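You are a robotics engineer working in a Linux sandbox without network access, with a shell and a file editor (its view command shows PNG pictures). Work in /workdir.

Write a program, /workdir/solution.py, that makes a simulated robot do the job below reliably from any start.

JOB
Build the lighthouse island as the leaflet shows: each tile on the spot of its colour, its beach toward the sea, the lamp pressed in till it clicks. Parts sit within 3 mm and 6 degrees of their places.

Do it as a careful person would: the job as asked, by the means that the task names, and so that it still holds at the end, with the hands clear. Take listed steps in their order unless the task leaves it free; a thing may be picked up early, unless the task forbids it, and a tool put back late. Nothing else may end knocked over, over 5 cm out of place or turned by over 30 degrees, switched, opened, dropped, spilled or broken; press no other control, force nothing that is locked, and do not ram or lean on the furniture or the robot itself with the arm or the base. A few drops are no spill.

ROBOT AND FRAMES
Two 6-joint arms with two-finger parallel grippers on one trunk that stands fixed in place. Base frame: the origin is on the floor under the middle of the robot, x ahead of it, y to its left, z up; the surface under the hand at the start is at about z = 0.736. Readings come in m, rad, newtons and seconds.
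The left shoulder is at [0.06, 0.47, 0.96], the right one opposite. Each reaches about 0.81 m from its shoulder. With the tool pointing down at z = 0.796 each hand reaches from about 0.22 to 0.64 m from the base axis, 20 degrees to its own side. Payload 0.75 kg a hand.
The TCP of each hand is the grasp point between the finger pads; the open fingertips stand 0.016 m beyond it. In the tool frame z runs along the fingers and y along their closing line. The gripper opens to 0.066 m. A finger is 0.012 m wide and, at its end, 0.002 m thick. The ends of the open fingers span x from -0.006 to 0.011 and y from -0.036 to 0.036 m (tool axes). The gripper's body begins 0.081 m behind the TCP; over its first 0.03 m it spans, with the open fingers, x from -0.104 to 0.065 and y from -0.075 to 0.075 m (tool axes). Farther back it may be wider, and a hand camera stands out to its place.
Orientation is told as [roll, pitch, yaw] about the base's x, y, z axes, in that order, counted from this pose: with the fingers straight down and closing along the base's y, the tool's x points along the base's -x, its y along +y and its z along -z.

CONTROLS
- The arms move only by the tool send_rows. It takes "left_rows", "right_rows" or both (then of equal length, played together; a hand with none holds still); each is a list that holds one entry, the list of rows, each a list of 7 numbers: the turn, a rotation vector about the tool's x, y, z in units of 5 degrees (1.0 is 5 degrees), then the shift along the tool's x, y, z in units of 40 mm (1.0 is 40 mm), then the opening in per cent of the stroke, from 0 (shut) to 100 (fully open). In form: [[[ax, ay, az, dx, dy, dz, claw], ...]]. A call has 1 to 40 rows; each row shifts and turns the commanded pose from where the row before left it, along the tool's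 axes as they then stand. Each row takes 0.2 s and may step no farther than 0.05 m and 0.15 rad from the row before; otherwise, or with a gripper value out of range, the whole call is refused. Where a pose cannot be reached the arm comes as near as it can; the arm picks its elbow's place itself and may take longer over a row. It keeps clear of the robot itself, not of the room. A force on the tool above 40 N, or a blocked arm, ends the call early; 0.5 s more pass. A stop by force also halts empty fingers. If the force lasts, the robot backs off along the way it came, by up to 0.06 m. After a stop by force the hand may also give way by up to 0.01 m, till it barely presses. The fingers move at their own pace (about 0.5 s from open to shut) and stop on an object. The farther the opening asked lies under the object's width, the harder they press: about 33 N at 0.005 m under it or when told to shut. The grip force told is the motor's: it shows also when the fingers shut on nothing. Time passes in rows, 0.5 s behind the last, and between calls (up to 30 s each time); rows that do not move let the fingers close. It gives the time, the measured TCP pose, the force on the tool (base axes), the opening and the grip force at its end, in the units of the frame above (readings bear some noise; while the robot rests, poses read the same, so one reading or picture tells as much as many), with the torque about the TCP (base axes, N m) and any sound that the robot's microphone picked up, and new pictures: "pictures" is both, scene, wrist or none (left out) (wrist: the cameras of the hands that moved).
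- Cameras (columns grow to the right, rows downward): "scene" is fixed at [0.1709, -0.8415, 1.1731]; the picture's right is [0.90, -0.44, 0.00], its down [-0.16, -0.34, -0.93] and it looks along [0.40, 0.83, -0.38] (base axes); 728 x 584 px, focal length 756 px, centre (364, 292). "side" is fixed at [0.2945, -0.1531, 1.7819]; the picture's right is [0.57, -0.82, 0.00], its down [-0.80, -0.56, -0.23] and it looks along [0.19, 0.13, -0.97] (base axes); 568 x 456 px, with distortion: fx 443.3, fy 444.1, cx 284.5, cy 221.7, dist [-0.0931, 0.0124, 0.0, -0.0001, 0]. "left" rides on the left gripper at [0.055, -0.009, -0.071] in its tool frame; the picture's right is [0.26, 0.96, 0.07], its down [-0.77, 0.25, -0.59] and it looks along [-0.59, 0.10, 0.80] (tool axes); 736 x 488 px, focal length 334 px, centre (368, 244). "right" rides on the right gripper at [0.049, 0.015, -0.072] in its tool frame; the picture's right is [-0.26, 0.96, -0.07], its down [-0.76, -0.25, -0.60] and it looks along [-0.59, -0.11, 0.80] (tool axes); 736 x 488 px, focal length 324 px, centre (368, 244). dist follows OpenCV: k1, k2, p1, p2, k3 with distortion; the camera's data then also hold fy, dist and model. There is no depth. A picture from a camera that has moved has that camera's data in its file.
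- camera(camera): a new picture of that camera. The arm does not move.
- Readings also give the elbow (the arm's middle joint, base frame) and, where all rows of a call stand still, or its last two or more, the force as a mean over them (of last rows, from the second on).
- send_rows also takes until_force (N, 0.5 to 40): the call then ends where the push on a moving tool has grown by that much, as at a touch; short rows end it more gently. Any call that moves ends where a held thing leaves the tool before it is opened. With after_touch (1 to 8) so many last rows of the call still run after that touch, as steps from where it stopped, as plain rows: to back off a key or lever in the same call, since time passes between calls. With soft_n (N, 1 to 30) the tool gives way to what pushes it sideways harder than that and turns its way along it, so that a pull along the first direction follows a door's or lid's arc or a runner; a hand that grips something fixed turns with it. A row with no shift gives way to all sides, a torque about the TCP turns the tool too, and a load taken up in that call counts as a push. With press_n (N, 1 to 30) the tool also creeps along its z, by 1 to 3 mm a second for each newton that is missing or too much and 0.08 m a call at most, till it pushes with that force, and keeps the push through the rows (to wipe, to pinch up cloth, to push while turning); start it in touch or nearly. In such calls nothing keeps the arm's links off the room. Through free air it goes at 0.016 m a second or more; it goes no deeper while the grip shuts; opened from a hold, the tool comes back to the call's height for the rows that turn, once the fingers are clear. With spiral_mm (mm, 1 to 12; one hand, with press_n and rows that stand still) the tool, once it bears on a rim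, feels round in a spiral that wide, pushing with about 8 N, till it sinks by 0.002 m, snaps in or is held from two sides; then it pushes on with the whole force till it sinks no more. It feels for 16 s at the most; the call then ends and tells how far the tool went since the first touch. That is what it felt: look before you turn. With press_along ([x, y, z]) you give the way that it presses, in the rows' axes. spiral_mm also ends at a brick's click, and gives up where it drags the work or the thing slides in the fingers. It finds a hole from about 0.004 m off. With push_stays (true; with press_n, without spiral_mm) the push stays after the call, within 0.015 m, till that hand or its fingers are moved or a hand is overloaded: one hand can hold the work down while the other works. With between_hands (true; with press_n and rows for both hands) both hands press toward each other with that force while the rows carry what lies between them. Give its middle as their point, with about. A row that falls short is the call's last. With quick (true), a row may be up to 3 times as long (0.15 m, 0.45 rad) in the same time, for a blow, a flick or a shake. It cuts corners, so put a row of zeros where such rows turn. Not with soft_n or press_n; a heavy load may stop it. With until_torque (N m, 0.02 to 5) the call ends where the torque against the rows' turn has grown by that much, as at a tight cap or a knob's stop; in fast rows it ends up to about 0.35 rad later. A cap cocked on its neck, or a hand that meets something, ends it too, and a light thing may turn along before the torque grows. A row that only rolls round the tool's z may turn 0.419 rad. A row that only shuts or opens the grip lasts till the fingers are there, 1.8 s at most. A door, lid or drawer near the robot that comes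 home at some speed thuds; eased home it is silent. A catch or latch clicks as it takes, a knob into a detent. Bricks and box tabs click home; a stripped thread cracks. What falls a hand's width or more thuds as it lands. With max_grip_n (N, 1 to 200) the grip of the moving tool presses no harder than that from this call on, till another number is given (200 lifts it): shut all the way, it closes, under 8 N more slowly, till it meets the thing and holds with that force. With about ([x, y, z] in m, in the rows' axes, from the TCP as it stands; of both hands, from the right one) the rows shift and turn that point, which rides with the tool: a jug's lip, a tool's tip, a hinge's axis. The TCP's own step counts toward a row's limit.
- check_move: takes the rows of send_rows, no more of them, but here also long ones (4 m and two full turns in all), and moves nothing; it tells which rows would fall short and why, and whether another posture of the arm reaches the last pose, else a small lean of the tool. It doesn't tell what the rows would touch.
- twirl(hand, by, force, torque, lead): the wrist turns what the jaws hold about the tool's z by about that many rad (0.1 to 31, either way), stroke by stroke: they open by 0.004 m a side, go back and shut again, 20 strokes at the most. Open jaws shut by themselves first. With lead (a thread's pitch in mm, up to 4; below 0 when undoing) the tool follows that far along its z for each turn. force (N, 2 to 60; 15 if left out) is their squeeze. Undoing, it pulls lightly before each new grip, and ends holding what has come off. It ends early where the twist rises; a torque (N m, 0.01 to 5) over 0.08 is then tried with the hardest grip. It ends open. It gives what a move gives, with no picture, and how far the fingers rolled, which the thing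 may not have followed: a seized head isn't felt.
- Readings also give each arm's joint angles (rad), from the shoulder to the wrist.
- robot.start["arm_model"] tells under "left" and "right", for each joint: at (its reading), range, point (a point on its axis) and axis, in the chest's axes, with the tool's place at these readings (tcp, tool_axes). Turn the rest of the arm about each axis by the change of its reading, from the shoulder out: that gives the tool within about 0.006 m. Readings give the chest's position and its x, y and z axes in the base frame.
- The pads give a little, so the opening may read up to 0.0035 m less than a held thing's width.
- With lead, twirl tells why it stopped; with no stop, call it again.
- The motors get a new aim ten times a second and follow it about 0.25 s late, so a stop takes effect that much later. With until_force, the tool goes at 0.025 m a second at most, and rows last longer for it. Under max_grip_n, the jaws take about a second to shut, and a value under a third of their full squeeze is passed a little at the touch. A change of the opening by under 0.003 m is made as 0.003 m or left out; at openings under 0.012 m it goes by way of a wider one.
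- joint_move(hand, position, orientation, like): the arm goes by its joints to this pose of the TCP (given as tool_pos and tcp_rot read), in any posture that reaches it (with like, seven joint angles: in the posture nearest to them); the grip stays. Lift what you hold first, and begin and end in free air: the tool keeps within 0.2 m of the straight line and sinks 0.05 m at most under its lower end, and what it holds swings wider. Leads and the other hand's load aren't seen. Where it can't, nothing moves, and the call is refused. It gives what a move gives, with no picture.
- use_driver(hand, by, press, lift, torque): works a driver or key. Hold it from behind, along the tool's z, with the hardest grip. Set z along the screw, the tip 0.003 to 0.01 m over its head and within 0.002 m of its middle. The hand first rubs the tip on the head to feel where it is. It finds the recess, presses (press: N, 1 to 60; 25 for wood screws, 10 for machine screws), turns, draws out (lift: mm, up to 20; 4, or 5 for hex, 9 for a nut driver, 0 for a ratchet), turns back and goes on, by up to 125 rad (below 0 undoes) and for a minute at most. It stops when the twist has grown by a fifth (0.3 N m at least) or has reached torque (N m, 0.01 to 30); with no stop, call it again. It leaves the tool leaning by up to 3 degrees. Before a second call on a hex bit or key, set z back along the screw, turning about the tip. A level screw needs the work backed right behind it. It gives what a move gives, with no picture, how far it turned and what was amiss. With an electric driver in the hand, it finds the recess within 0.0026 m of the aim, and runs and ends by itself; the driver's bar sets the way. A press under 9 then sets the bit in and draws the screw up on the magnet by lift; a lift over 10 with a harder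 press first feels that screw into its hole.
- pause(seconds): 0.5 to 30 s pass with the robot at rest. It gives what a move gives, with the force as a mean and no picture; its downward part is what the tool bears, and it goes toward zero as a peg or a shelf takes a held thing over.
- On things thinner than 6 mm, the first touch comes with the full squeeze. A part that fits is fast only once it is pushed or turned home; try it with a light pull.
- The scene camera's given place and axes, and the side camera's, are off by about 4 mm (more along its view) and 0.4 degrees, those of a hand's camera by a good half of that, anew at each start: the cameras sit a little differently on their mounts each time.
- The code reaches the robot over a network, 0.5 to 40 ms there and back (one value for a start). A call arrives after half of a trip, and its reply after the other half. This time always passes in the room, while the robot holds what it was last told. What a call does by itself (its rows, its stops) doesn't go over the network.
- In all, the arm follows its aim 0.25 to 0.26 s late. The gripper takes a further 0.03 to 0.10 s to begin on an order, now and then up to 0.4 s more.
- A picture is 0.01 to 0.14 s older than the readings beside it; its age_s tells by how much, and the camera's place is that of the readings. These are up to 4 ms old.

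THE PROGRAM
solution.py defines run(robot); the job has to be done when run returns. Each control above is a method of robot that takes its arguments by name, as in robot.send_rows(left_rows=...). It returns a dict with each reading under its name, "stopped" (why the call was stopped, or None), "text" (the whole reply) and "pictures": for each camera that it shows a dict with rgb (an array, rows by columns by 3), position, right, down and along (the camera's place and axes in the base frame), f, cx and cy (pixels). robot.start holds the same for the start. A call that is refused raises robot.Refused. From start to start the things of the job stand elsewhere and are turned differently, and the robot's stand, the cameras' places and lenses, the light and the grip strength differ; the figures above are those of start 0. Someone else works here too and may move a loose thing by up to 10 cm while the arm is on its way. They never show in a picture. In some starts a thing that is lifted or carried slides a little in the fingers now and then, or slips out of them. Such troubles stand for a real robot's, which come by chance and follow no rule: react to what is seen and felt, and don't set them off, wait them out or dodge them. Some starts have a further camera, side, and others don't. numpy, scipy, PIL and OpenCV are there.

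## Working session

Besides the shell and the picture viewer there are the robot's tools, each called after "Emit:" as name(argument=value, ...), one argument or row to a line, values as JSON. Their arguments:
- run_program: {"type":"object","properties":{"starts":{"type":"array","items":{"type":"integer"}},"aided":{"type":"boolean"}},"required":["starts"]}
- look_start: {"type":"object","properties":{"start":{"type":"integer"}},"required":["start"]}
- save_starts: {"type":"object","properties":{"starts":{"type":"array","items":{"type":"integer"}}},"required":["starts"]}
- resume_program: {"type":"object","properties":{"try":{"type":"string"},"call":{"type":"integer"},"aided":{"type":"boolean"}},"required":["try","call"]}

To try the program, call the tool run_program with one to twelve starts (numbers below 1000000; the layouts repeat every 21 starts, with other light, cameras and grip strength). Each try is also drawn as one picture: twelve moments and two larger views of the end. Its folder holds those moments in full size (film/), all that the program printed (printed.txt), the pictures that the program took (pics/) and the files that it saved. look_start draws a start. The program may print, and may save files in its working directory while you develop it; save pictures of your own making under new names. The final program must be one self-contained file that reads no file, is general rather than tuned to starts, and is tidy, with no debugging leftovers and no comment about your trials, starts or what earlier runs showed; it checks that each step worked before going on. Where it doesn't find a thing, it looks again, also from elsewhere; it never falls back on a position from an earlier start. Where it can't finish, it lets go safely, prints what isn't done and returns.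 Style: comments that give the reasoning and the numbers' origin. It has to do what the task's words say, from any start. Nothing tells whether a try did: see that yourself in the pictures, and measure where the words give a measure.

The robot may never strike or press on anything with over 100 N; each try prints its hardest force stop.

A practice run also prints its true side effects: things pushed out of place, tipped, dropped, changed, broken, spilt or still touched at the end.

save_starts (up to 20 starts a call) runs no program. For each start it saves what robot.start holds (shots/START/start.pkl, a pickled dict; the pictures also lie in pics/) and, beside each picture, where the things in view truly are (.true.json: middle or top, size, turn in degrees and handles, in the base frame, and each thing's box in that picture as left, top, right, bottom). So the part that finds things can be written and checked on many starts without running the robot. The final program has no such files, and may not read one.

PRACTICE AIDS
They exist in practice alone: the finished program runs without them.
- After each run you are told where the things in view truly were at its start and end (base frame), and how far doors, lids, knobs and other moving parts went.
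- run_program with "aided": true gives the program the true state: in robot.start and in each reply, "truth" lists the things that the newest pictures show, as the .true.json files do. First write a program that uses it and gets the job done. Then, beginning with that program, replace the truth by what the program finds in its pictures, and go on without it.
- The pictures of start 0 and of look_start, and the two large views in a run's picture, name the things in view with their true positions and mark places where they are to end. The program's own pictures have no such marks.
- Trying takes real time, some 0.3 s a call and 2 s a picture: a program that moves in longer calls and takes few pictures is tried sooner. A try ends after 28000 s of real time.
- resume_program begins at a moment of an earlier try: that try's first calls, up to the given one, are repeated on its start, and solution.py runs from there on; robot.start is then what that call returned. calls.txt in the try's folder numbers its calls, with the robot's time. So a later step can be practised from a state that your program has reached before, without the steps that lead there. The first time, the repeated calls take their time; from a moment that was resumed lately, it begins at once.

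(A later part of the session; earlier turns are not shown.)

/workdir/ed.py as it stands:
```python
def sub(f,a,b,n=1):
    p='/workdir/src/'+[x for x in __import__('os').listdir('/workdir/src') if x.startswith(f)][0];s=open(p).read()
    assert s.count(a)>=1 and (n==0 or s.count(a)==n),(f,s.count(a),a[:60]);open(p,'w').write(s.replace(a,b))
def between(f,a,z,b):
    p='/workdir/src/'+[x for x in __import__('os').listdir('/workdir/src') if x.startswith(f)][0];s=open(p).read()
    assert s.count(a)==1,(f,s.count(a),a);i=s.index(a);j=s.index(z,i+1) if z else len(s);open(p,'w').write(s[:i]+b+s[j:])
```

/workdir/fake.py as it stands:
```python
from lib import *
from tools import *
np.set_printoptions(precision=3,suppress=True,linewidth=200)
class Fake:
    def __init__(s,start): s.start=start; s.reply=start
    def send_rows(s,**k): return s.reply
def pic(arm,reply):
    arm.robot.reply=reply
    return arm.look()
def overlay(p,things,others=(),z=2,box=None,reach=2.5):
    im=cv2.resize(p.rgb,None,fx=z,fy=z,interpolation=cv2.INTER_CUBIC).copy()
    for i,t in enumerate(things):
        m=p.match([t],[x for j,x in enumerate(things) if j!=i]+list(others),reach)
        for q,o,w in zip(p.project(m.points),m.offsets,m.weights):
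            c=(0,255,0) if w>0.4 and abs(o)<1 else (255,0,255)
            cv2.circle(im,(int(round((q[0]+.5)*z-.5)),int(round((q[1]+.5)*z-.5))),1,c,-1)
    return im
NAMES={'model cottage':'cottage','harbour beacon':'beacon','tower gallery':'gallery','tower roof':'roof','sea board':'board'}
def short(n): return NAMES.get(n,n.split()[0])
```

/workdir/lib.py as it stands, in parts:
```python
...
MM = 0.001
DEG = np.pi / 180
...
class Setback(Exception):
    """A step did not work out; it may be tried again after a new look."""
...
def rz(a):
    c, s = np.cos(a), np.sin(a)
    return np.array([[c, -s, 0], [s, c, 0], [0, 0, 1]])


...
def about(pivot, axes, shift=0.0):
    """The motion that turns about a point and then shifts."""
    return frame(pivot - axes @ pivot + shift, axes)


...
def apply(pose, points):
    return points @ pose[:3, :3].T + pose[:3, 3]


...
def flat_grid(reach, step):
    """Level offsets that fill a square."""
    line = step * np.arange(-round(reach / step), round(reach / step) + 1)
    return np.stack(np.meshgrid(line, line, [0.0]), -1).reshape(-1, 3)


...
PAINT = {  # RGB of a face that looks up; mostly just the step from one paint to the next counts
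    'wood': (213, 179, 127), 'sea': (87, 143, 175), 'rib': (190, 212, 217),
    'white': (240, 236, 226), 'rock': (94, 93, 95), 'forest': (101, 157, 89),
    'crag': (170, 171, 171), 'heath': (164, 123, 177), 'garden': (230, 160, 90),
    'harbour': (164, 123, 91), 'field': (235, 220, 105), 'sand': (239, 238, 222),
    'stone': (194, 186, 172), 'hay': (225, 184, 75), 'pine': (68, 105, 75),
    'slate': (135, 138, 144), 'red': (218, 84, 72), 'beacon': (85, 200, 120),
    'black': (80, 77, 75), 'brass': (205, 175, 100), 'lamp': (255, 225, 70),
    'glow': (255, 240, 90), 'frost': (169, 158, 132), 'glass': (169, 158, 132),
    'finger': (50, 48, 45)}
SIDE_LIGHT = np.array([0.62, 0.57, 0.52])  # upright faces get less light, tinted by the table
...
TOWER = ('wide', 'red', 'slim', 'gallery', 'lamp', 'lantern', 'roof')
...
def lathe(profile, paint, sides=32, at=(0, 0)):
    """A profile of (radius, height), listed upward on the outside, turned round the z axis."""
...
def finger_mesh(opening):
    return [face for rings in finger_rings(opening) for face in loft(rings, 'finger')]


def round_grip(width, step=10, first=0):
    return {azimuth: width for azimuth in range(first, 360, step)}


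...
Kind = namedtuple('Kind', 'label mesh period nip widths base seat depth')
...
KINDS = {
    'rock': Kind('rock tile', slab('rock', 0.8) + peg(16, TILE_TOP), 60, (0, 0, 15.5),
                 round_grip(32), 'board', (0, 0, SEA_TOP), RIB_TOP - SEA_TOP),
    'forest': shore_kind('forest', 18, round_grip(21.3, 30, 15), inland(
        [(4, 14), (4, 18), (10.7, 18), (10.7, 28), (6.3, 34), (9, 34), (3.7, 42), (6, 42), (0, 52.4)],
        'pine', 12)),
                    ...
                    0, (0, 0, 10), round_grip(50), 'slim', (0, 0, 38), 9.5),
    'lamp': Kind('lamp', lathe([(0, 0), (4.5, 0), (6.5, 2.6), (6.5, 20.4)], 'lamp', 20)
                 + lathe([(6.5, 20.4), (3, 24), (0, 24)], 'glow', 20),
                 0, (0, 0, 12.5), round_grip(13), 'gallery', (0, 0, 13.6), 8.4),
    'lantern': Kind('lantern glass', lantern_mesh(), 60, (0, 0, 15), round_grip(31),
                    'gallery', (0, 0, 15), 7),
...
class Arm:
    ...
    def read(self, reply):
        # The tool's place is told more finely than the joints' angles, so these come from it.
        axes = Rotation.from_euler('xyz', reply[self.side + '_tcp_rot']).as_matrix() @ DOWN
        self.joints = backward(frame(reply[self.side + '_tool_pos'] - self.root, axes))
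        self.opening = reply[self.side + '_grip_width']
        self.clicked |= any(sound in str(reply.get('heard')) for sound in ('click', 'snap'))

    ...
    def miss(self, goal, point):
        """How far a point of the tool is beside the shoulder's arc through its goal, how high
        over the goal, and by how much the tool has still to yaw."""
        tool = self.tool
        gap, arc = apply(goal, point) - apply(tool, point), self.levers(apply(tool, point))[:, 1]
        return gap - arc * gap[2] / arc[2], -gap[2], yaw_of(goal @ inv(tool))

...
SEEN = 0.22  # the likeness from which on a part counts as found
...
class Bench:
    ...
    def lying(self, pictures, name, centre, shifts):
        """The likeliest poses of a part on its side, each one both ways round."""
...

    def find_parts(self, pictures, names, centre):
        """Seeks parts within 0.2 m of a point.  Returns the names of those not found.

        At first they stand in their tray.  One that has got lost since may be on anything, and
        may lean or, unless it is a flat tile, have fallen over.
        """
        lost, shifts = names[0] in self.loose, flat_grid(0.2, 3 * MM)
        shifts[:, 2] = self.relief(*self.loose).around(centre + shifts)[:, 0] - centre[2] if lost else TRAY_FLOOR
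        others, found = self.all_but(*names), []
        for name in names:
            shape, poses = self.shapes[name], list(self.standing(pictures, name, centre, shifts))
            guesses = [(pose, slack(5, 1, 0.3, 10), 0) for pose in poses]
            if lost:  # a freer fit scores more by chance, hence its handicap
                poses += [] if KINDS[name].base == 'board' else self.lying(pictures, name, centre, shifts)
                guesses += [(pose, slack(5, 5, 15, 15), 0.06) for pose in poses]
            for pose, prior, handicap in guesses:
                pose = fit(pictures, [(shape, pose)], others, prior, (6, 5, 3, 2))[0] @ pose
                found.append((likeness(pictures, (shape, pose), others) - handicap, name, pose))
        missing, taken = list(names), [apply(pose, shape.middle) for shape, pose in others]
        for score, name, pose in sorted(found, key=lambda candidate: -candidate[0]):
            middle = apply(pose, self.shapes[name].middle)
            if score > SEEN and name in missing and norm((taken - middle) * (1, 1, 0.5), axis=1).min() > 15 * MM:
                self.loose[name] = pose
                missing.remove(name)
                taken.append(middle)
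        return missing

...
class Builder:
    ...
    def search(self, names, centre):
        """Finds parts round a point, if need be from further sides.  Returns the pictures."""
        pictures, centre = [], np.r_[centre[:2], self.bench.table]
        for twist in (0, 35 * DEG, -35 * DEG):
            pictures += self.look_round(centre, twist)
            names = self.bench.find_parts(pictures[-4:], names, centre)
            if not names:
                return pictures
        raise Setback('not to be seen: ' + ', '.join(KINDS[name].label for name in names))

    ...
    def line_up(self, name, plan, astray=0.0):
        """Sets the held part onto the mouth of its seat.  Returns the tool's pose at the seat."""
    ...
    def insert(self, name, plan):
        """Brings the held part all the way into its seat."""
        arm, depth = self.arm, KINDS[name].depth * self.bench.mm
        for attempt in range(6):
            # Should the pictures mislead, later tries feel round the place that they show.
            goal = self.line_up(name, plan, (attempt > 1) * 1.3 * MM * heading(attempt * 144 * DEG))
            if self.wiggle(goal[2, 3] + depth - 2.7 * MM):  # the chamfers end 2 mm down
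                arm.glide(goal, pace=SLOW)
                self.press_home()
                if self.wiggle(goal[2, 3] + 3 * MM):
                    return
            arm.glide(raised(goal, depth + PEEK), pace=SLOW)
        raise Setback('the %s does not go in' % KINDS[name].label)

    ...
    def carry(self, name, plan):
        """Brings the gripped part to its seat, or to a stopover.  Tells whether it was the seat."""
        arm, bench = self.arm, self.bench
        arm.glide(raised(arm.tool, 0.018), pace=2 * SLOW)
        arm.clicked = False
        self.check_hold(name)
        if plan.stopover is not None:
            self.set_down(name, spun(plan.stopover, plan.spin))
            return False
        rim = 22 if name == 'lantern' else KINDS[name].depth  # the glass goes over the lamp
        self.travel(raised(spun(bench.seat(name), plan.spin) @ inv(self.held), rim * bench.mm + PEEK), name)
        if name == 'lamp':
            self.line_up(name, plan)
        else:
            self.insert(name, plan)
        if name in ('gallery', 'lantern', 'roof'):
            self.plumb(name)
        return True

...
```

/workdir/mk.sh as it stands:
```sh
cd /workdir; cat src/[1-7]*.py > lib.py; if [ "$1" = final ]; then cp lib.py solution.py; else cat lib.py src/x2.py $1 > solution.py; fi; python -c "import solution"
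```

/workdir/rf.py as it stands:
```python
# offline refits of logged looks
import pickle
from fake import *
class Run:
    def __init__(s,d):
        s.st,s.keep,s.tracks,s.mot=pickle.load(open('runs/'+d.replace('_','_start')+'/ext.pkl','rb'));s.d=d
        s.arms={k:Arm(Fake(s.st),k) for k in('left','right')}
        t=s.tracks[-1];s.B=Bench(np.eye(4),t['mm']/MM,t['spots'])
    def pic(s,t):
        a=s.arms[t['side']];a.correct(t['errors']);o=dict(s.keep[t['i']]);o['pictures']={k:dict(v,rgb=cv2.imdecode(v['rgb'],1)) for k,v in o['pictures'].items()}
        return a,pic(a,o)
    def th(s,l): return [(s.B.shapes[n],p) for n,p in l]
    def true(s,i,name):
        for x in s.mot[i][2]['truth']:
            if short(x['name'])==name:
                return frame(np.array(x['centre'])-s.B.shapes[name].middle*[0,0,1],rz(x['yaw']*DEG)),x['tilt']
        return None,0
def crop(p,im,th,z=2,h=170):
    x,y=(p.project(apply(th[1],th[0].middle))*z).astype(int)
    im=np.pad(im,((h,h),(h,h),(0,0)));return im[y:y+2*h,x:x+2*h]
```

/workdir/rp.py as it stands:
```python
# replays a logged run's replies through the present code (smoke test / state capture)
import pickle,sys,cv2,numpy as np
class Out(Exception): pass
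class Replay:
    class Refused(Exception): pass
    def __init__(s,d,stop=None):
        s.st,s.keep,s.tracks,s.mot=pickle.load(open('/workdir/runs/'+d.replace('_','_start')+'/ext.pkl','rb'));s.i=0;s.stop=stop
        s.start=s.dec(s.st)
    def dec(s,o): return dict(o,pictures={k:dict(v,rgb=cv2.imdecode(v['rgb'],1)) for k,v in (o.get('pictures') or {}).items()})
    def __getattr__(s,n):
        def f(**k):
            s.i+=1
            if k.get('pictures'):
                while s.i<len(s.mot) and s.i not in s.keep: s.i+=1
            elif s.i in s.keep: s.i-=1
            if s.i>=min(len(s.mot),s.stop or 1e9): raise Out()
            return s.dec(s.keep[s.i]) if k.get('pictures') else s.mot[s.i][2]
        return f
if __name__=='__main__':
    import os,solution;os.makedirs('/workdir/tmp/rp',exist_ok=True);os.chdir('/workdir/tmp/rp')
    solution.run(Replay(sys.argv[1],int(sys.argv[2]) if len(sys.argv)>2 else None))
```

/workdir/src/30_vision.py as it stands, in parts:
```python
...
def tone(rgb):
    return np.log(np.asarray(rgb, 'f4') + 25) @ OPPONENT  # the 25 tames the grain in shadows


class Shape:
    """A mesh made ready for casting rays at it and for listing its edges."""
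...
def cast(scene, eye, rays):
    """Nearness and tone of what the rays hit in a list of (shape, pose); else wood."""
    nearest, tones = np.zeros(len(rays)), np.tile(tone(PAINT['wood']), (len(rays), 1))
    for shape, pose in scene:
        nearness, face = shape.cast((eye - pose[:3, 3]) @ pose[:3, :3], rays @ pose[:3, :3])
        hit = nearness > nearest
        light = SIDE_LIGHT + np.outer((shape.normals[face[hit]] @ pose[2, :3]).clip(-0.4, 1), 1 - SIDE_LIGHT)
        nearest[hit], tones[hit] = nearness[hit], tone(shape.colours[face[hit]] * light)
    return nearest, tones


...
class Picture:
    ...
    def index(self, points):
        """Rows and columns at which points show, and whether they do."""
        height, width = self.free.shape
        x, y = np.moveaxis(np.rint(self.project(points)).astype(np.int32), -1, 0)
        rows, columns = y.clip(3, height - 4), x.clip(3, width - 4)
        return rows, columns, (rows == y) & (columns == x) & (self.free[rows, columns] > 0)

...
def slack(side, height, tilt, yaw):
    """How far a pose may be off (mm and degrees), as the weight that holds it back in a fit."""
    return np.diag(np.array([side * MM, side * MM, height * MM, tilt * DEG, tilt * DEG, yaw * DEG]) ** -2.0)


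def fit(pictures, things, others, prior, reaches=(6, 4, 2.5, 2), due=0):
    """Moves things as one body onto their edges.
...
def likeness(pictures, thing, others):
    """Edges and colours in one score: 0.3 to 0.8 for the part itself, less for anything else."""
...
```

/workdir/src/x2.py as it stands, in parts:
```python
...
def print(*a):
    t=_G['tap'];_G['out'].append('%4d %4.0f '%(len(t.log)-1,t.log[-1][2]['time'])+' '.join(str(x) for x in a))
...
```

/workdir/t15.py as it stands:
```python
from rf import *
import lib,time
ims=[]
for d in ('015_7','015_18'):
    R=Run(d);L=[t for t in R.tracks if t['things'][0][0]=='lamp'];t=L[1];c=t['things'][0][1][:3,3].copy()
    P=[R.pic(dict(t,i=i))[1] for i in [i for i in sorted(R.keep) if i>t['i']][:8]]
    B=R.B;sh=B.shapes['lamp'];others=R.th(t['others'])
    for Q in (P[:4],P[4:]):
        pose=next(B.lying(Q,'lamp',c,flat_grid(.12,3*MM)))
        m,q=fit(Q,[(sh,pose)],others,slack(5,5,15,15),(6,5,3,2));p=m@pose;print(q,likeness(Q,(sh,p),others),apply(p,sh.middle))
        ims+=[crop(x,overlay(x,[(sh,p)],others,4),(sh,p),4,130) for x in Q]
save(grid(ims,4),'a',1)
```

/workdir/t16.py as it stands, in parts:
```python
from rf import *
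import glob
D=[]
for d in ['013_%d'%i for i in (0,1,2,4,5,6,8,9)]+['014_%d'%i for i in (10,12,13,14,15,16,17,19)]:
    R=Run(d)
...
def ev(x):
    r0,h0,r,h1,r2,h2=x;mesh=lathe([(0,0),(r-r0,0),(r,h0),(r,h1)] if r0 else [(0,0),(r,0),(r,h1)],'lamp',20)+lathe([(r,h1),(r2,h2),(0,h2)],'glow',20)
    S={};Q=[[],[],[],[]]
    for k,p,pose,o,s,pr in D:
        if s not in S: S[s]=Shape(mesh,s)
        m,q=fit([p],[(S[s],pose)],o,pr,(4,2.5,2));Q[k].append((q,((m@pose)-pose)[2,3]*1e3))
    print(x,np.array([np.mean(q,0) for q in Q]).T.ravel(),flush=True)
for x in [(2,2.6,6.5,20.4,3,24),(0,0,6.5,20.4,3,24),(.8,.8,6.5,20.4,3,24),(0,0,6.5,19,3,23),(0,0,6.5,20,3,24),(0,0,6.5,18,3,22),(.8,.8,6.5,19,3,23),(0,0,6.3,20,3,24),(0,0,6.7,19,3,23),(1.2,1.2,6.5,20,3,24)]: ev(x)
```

```bash
cd /workdir && export OMP_NUM_THREADS=1; python - <<'E'
s=open('t16.py').read()
s=s.replace("import glob\n","import glob\nPAINT['lamp']=PAINT['glow']=(330,290,80)\n")
s=s[:s.index('for x in [(2,2.6')]+'''
for c,g in (((255,225,70),(255,240,90)),((300,265,75),(300,265,76)),((330,290,80),(330,290,81)),((330,290,50),(330,290,51)),((370,320,90),(370,320,91))):
    PAINT['lamp'],PAINT['glow']=c,g;print(c)
    for x in [(2,2.6,6.5,20.4,3,24),(0,0,6.5,19,3,23),(.8,.8,6.5,19,3,23),(0,0,6.5,18,3,22),(.8,.8,6.5,20,3,24)]: ev(x)
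'''
open('t16.py','w').write(s)
E
python t16.py
```

```text
(255, 225, 70)
(2, 2.6, 6.5, 20.4, 3, 24) [ 0.577  0.561  0.377  0.301  0.012 -0.085 -0.047 -0.01 ]
(0, 0, 6.5, 19, 3, 23) [ 0.568  0.557  0.352  0.258 -0.024  0.168  0.541  0.056]
(0.8, 0.8, 6.5, 19, 3, 23) [0.581 0.584 0.372 0.248 0.018 0.168 0.556 0.031]
(0, 0, 6.5, 18, 3, 22) [0.568 0.46  0.262 0.187 0.141 0.254 0.607 0.062]
(0.8, 0.8, 6.5, 20, 3, 24) [ 0.54   0.538  0.365  0.276 -0.096 -0.071 -0.047  0.024]
(300, 265, 75)
(2, 2.6, 6.5, 20.4, 3, 24) [ 0.556  0.546  0.398  0.357  0.01  -0.074 -0.032 -0.016]
(0, 0, 6.5, 19, 3, 23) [ 0.558  0.536  0.362  0.326 -0.035  0.166  0.539  0.039]
(0.8, 0.8, 6.5, 19, 3, 23) [0.566 0.569 0.398 0.333 0.018 0.169 0.552 0.026]
(0, 0, 6.5, 18, 3, 22) [0.551 0.457 0.269 0.229 0.146 0.27  0.57  0.048]
(0.8, 0.8, 6.5, 20, 3, 24) [ 0.53   0.521  0.373  0.359 -0.108 -0.075 -0.055  0.027]
(330, 290, 80)
(2, 2.6, 6.5, 20.4, 3, 24) [ 0.575  0.536  0.403  0.383  0.019 -0.064 -0.015 -0.017]
(0, 0, 6.5, 19, 3, 23) [ 0.57   0.52   0.375  0.353 -0.031  0.162  0.564  0.034]
(0.8, 0.8, 6.5, 19, 3, 23) [0.584 0.552 0.394 0.355 0.029 0.173 0.563 0.029]
(0, 0, 6.5, 18, 3, 22) [0.568 0.445 0.274 0.244 0.16  0.276 0.588 0.04 ]
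(0.8, 0.8, 6.5, 20, 3, 24) [ 0.538  0.5    0.376  0.378 -0.108 -0.068 -0.026  0.028]
(330, 290, 50)
(2, 2.6, 6.5, 20.4, 3, 24) [ 0.55   0.542  0.398  0.372  0.011 -0.069 -0.032 -0.013]
(0, 0, 6.5, 19, 3, 23) [ 0.543  0.528  0.37   0.327 -0.042  0.165  0.539  0.038]
(0.8, 0.8, 6.5, 19, 3, 23) [0.555 0.56  0.391 0.341 0.026 0.167 0.549 0.031]
(0, 0, 6.5, 18, 3, 22) [0.542 0.454 0.267 0.234 0.146 0.278 0.582 0.03 ]
(0.8, 0.8, 6.5, 20, 3, 24) [ 0.512  0.51   0.375  0.361 -0.126 -0.072 -0.057  0.033]
(370, 320, 90)
(2, 2.6, 6.5, 20.4, 3, 24) [ 0.591  0.523  0.409  0.398  0.025 -0.048  0.002 -0.02 ]
(0, 0, 6.5, 19, 3, 23) [ 0.582  0.501  0.385  0.374 -0.029  0.171  0.584  0.034]
(0.8, 0.8, 6.5, 19, 3, 23) [0.595 0.535 0.398 0.387 0.039 0.168 0.569 0.02 ]
(0, 0, 6.5, 18, 3, 22) [0.583 0.456 0.296 0.271 0.173 0.33  0.625 0.038]
(0.8, 0.8, 6.5, 20, 3, 24) [ 0.548  0.475  0.389  0.396 -0.111 -0.063  0.019  0.02 ]
```

```bash
cd /workdir && export OMP_NUM_THREADS=1; python - <<'E'
s=open('t15.py').read()
s=s.replace("ims=[]","ims=[];PAINT['lamp']=PAINT['glow']=(350,305,85)\nKINDS['lamp']=KINDS['lamp']._replace(mesh=lathe([(0,0),(5.7,0),(6.5,.8),(6.5,19)],'lamp',20)+lathe([(6.5,19),(3,23),(0,23)],'glow',20))")
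s=s.replace("ims+=[crop(x,overlay(x,[(sh,p)],others,4),(sh,p),4,130) for x in Q]","ims+=[crop(x,overlay(x,[(sh,fit([x],[(sh,p)],others,slack(1,1,.3,1),(3,2))[0]@p)],others,5),(sh,p),5,130) for x in Q]")
open('t17.py','w').write(s)
E
python t17.py
```

```text
0.39497855 0.049838803595050274 [ 0.541 -0.24   0.753]
0.30192852 -0.015589035876986604 [ 0.542 -0.239  0.749]
0.45907667 0.23260833000534512 [ 0.494 -0.408  0.754]
0.44767442 0.21432443328564768 [ 0.495 -0.408  0.752]
```

View /workdir/tmp/a.png

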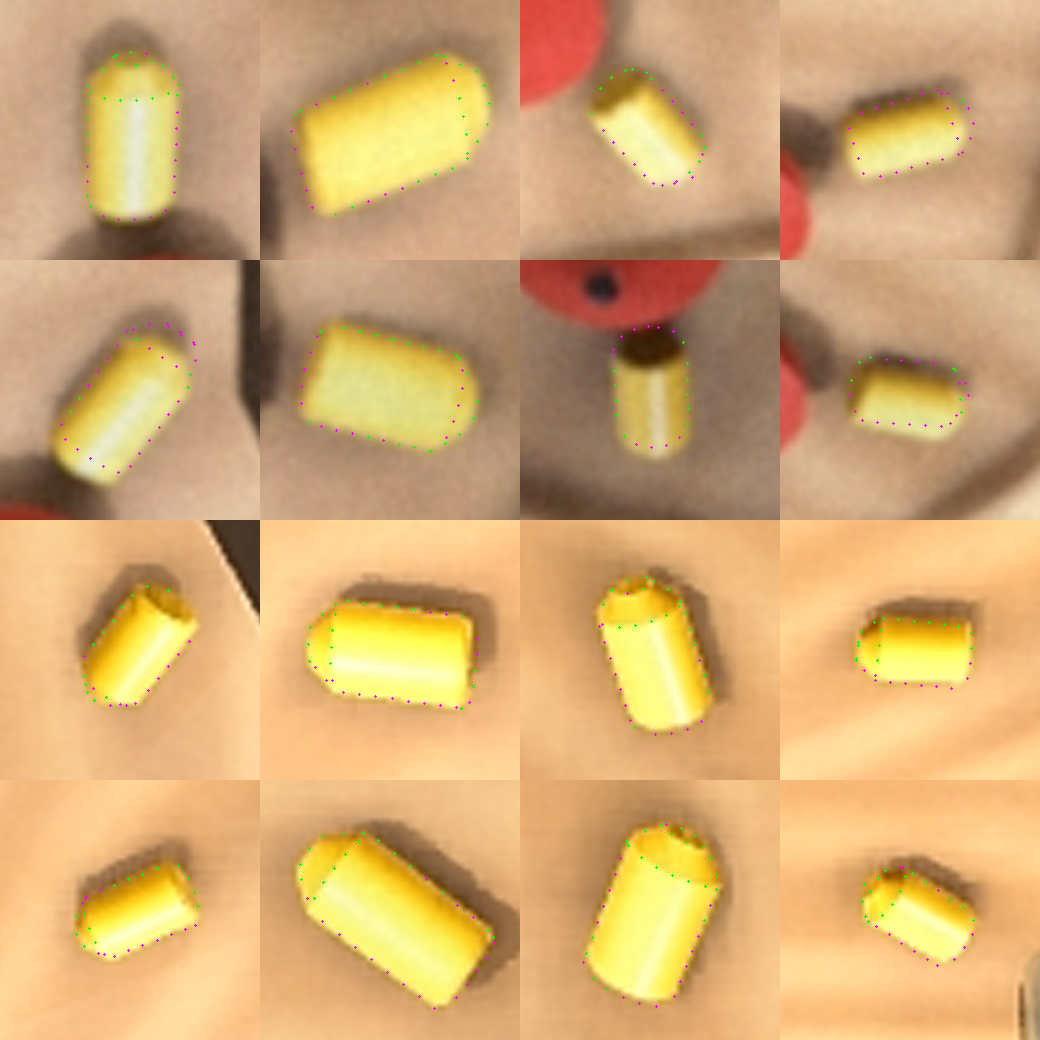

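```bash
cd /workdir && export OMP_NUM_THREADS=1; python - <<'E'
from ed import *
sub('30',"tone(shape.colours[face[hit]] * light)","tone(np.minimum(shape.colours[face[hit]] * light, 255))")
E
sh mk.sh; cat > t18.py <<'E'
from rf import *
def M(x):
    r0,h0,r,h1,r2,h2=x;return lathe([(0,0),(r-r0,0),(r,h0),(r,h1)] if r0 else [(0,0),(r,0),(r,h1)],'lamp',20)+lathe([(r,h1),(r2,h2),(0,h2)],'glow',20)
X=(.8,.8,6.5,19,3,23);PAINT['lamp']=PAINT['glow']=(350,305,85)
D=[];G=[]
for d in ['013_%d'%i for i in (0,1,2,4,5,6,8,9)]+['014_%d'%i for i in (10,12,13,14,15,16,17,19)]:
    R=Run(d);L=[t for t in R.tracks if t['things'][0][0]=='lamp']
    for k,t in enumerate(L[:4]):
        a,p=R.pic(t);o=R.th([x for x in t['others'] if x[0]=='gallery'])
        if t['who']=='see_held': p.free[:]=1;o+=[(Shape(finger_mesh(a.opening+1.5*MM)),a.tool)]
        D.append((k,p,t['m']@t['things'][0][1],o,t['mm']/MM,t['prior']))
    t=L[0];G.append((0,[R.pic(dict(t,i=i))[1] for i in [i for i in sorted(R.keep) if 'right' in R.keep[i]['pictures']][7:11]],t['things'][0][1],t['mm']/MM,slack(5,1,.3,10),R.th([x for x in R.tracks[2]['others'] if x[0] in TOWER and x[0]!='lamp'])))
for d in ('015_7','015_18'):
    R=Run(d);t=[t for t in R.tracks if t['things'][0][0]=='lamp'][1];c=t['things'][0][1][:3,3].copy();sh=R.B.shapes['lamp']=Shape(M(X),t['mm']/MM)
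    P=[R.pic(dict(t,i=i))[1] for i in [i for i in sorted(R.keep) if i>t['i']][:12]]
    pose=next(R.B.lying(P,'lamp',c,flat_grid(.09,3*MM)));pose=max(((fit(P,[(sh,x)],[],slack(5,5,15,15),(6,5,3,2)),x) for x in (pose,about(apply(pose,sh.middle),rz(np.pi))@pose)),key=lambda x:x[0][1]);pose=pose[0][0]@pose[1]
    for p in P: p.__dict__.pop('field',None)
    G+=[(1,P[i:i+4],pose,t['mm']/MM,slack(5,5,15,15),[]) for i in (0,4,8)]
def ev(x):
    S={};Q=[[],[],[],[]];mesh=M(x);L=[[],[]]
    for k,p,pose,o,s,pr in D:
        if s not in S: S[s]=Shape(mesh,s)
        m,q=fit([p],[(S[s],pose)],o,pr,(4,2.5,2));Q[k].append(q)
    for k,P,pose,s,pr,o in G:
        if s not in S: S[s]=Shape(mesh,s)
        L[k].append(likeness(P,(S[s],fit(P,[(S[s],pose)],[],pr,(4,3,2))[0]@pose),[]))
    print(x,np.array([[np.mean(q),min(q)] for q in Q+L[:1]]).T.ravel().round(2),np.round(L[1],2),flush=True)
for c in ((255,225,70),(300,265,90),(330,290,80),(330,290,110),(300,280,110),(380,330,120)):
    PAINT['lamp']=PAINT['glow']=c;print(c)
    for x in [X,(.5,.5,6.5,18.5,3,22.5)]+[(2,2.6,6.5,20.4,3,24)]*(c[0]==255): ev(x)
E
python t18.py
```

```text
(255, 225, 70)
(0.8, 0.8, 6.5, 19, 3, 23) [0.52 0.59 0.4  0.32 0.27 0.4  0.38 0.29 0.27 0.15] [0.02 0.05 0.04 0.17 0.16 0.17]
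(0.5, 0.5, 6.5, 18.5, 3, 22.5) [0.52 0.57 0.39 0.32 0.27 0.41 0.36 0.3  0.26 0.14] [0.06 0.03 0.04 0.14 0.11 0.13]
(2, 2.6, 6.5, 20.4, 3, 24) [0.51 0.56 0.4  0.33 0.27 0.39 0.35 0.3  0.27 0.16] [0.02 0.04 0.02 0.19 0.16 0.19]
(300, 265, 90)
(0.8, 0.8, 6.5, 19, 3, 23) [0.58 0.55 0.38 0.34 0.34 0.43 0.3  0.29 0.29 0.22] [0.12 0.17 0.12 0.24 0.24 0.23]
(0.5, 0.5, 6.5, 18.5, 3, 22.5) [0.57 0.54 0.37 0.34 0.34 0.44 0.29 0.29 0.28 0.22] [0.13 0.17 0.14 0.25 0.21 0.18]
(330, 290, 80)
(0.8, 0.8, 6.5, 19, 3, 23) [0.64 0.56 0.39 0.36 0.35 0.44 0.29 0.29 0.31 0.22] [0.08 0.09 0.1  0.28 0.26 0.25]
(0.5, 0.5, 6.5, 18.5, 3, 22.5) [0.63 0.55 0.39 0.35 0.34 0.46 0.28 0.3  0.3  0.21] [0.08 0.14 0.1  0.27 0.27 0.21]
(330, 290, 110)
(0.8, 0.8, 6.5, 19, 3, 23) [0.67 0.53 0.39 0.4  0.43 0.48 0.27 0.31 0.35 0.34] [0.23 0.28 0.25 0.33 0.32 0.3 ]
(0.5, 0.5, 6.5, 18.5, 3, 22.5) [0.66 0.52 0.39 0.39 0.42 0.49 0.26 0.32 0.33 0.34] [0.22 0.27 0.23 0.33 0.32 0.27]
(300, 280, 110)
(0.8, 0.8, 6.5, 19, 3, 23) [0.64 0.53 0.39 0.39 0.39 0.48 0.28 0.32 0.33 0.31] [0.23 0.27 0.26 0.28 0.3  0.25]
(0.5, 0.5, 6.5, 18.5, 3, 22.5) [0.63 0.53 0.4  0.38 0.39 0.49 0.27 0.33 0.32 0.32] [0.22 0.27 0.22 0.3  0.28 0.22]
(380, 330, 120)
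(0.8, 0.8, 6.5, 19, 3, 23) [0.7  0.52 0.39 0.42 0.47 0.49 0.25 0.3  0.38 0.39] [0.26 0.3  0.32 0.4  0.39 0.33]
(0.5, 0.5, 6.5, 18.5, 3, 22.5) [0.69 0.5  0.39 0.41 0.47 0.5  0.24 0.32 0.37 0.39] [0.25 0.33 0.29 0.41 0.4  0.35]
```

```bash
cd /workdir && export OMP_NUM_THREADS=1; python - <<'E'
from ed import *
sub('20','''    'black': (80, 77, 75), 'brass': (205, 175, 100), 'lamp': (255, 225, 70),
    'glow': (255, 240, 90), 'frost': (169, 158, 132), 'glass': (169, 158, 132),
    'finger': (50, 48, 45)}''','''    'black': (80, 77, 75), 'brass': (205, 175, 100), 'finger': (50, 48, 45),
    'frost': (169, 158, 132), 'glass': (169, 158, 132),
    'lamp': (370, 325, 122)}  # brighter than a camera can show''')
between('20',"    'lamp': Kind(","    'lantern': Kind(","""    'lamp': Kind('lamp', lathe([(0, 0), (5.7, 0), (6.5, 0.8), (6.5, 19), (3, 23), (0, 23)], 'lamp', 20),
                 0, (0, 0, 11.5), round_grip(13), 'gallery', (0, 0, 15), 7),
""")
sub('70','''        if name == 'lamp':
            self.line_up(name, plan)
        else:
            self.insert(name, plan)
''','''        self.insert(name, plan)
''')
sub('70','''  # the chamfers end 2 mm down
''','''  # the chamfers end 2 mm down
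                if name == 'lamp':  # the rest of its way takes a firm press
                    return
''')
sub('40','''                return
            tool = self.tool
            levers, change''','''                return
            if (self.aim - self.joints - self.leads[0])[1] > 0.03:  # that makes about 15 N
                raise Setback('something is in the %s hand\\'s way' % self.side)
            tool = self.tool
            levers, change''')
sub('60',"def find_parts(self, pictures, names, centre):","def find_parts(self, pictures, names, centre, enough):")
sub('60',"if score > SEEN and","if score > enough and")
sub('70','''        for twist in (0, 35 * DEG, -35 * DEG):
''','''        # At last a fainter likeness will do, as each part gets a close look before it is gripped.
        for twist, enough in ((0, SEEN), (35 * DEG, SEEN), (-35 * DEG, SEEN / 2)):
''')
sub('70',"find_parts(pictures[-4:], names, centre)","find_parts(pictures[-4:], names, centre, enough)")
E
sh mk.sh; python t15.py; python rp.py 014_14 2>&1 | tail -3; grep -c . tmp/rp/dbg.txt; grep -E "SURVEY|setback|CRASH" tmp/rp/dbg.txt | cut -c1-120 | head
```

```text
0.45591196 0.2724819095338498 [ 0.541 -0.24   0.753]
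0.41552687 0.3011692536460086 [ 0.542 -0.24   0.752]
0.55468804 0.40250672642505586 [ 0.494 -0.408  0.754]
0.56395745 0.3961751362218242 [ 0.494 -0.409  0.752]
  File "/workdir/solution.py", line 1758, in g
    r=f(s,*a,**k)
  File "/wor
32
  24   63 SURVEY right [ 0.1 -0.1 -5.1 -0.1 -0.3  2.8  2.2 -2.4  0.9 -3.   0.8 -0.1  0.   0.   0. ] [ 471.9 -121.8  743.
  47  128 SURVEY left [ -5.5  -3.    5.8  35.3 -20.9 -52.7  -1.1   2.3   0.8   0.2  -2.2   0.8  -2.7  -2.9  -0.6] [ 471.
  53  182 setback: the board is not where it was
  65  214 CRASH Traceback (most recent call last):
```

```bash
cd /workdir && tail -5 tmp/rp/dbg.txt | cut -c1-200
```

```text
  File "/workdir/solution.py", line 703, in look
    picture = Picture(reply['pictures'][self.side], self.joints, self.opening)
                      ~~~~~~~~~~~~~~~~~^^^^^^^^^^^
KeyError: 'right'
```

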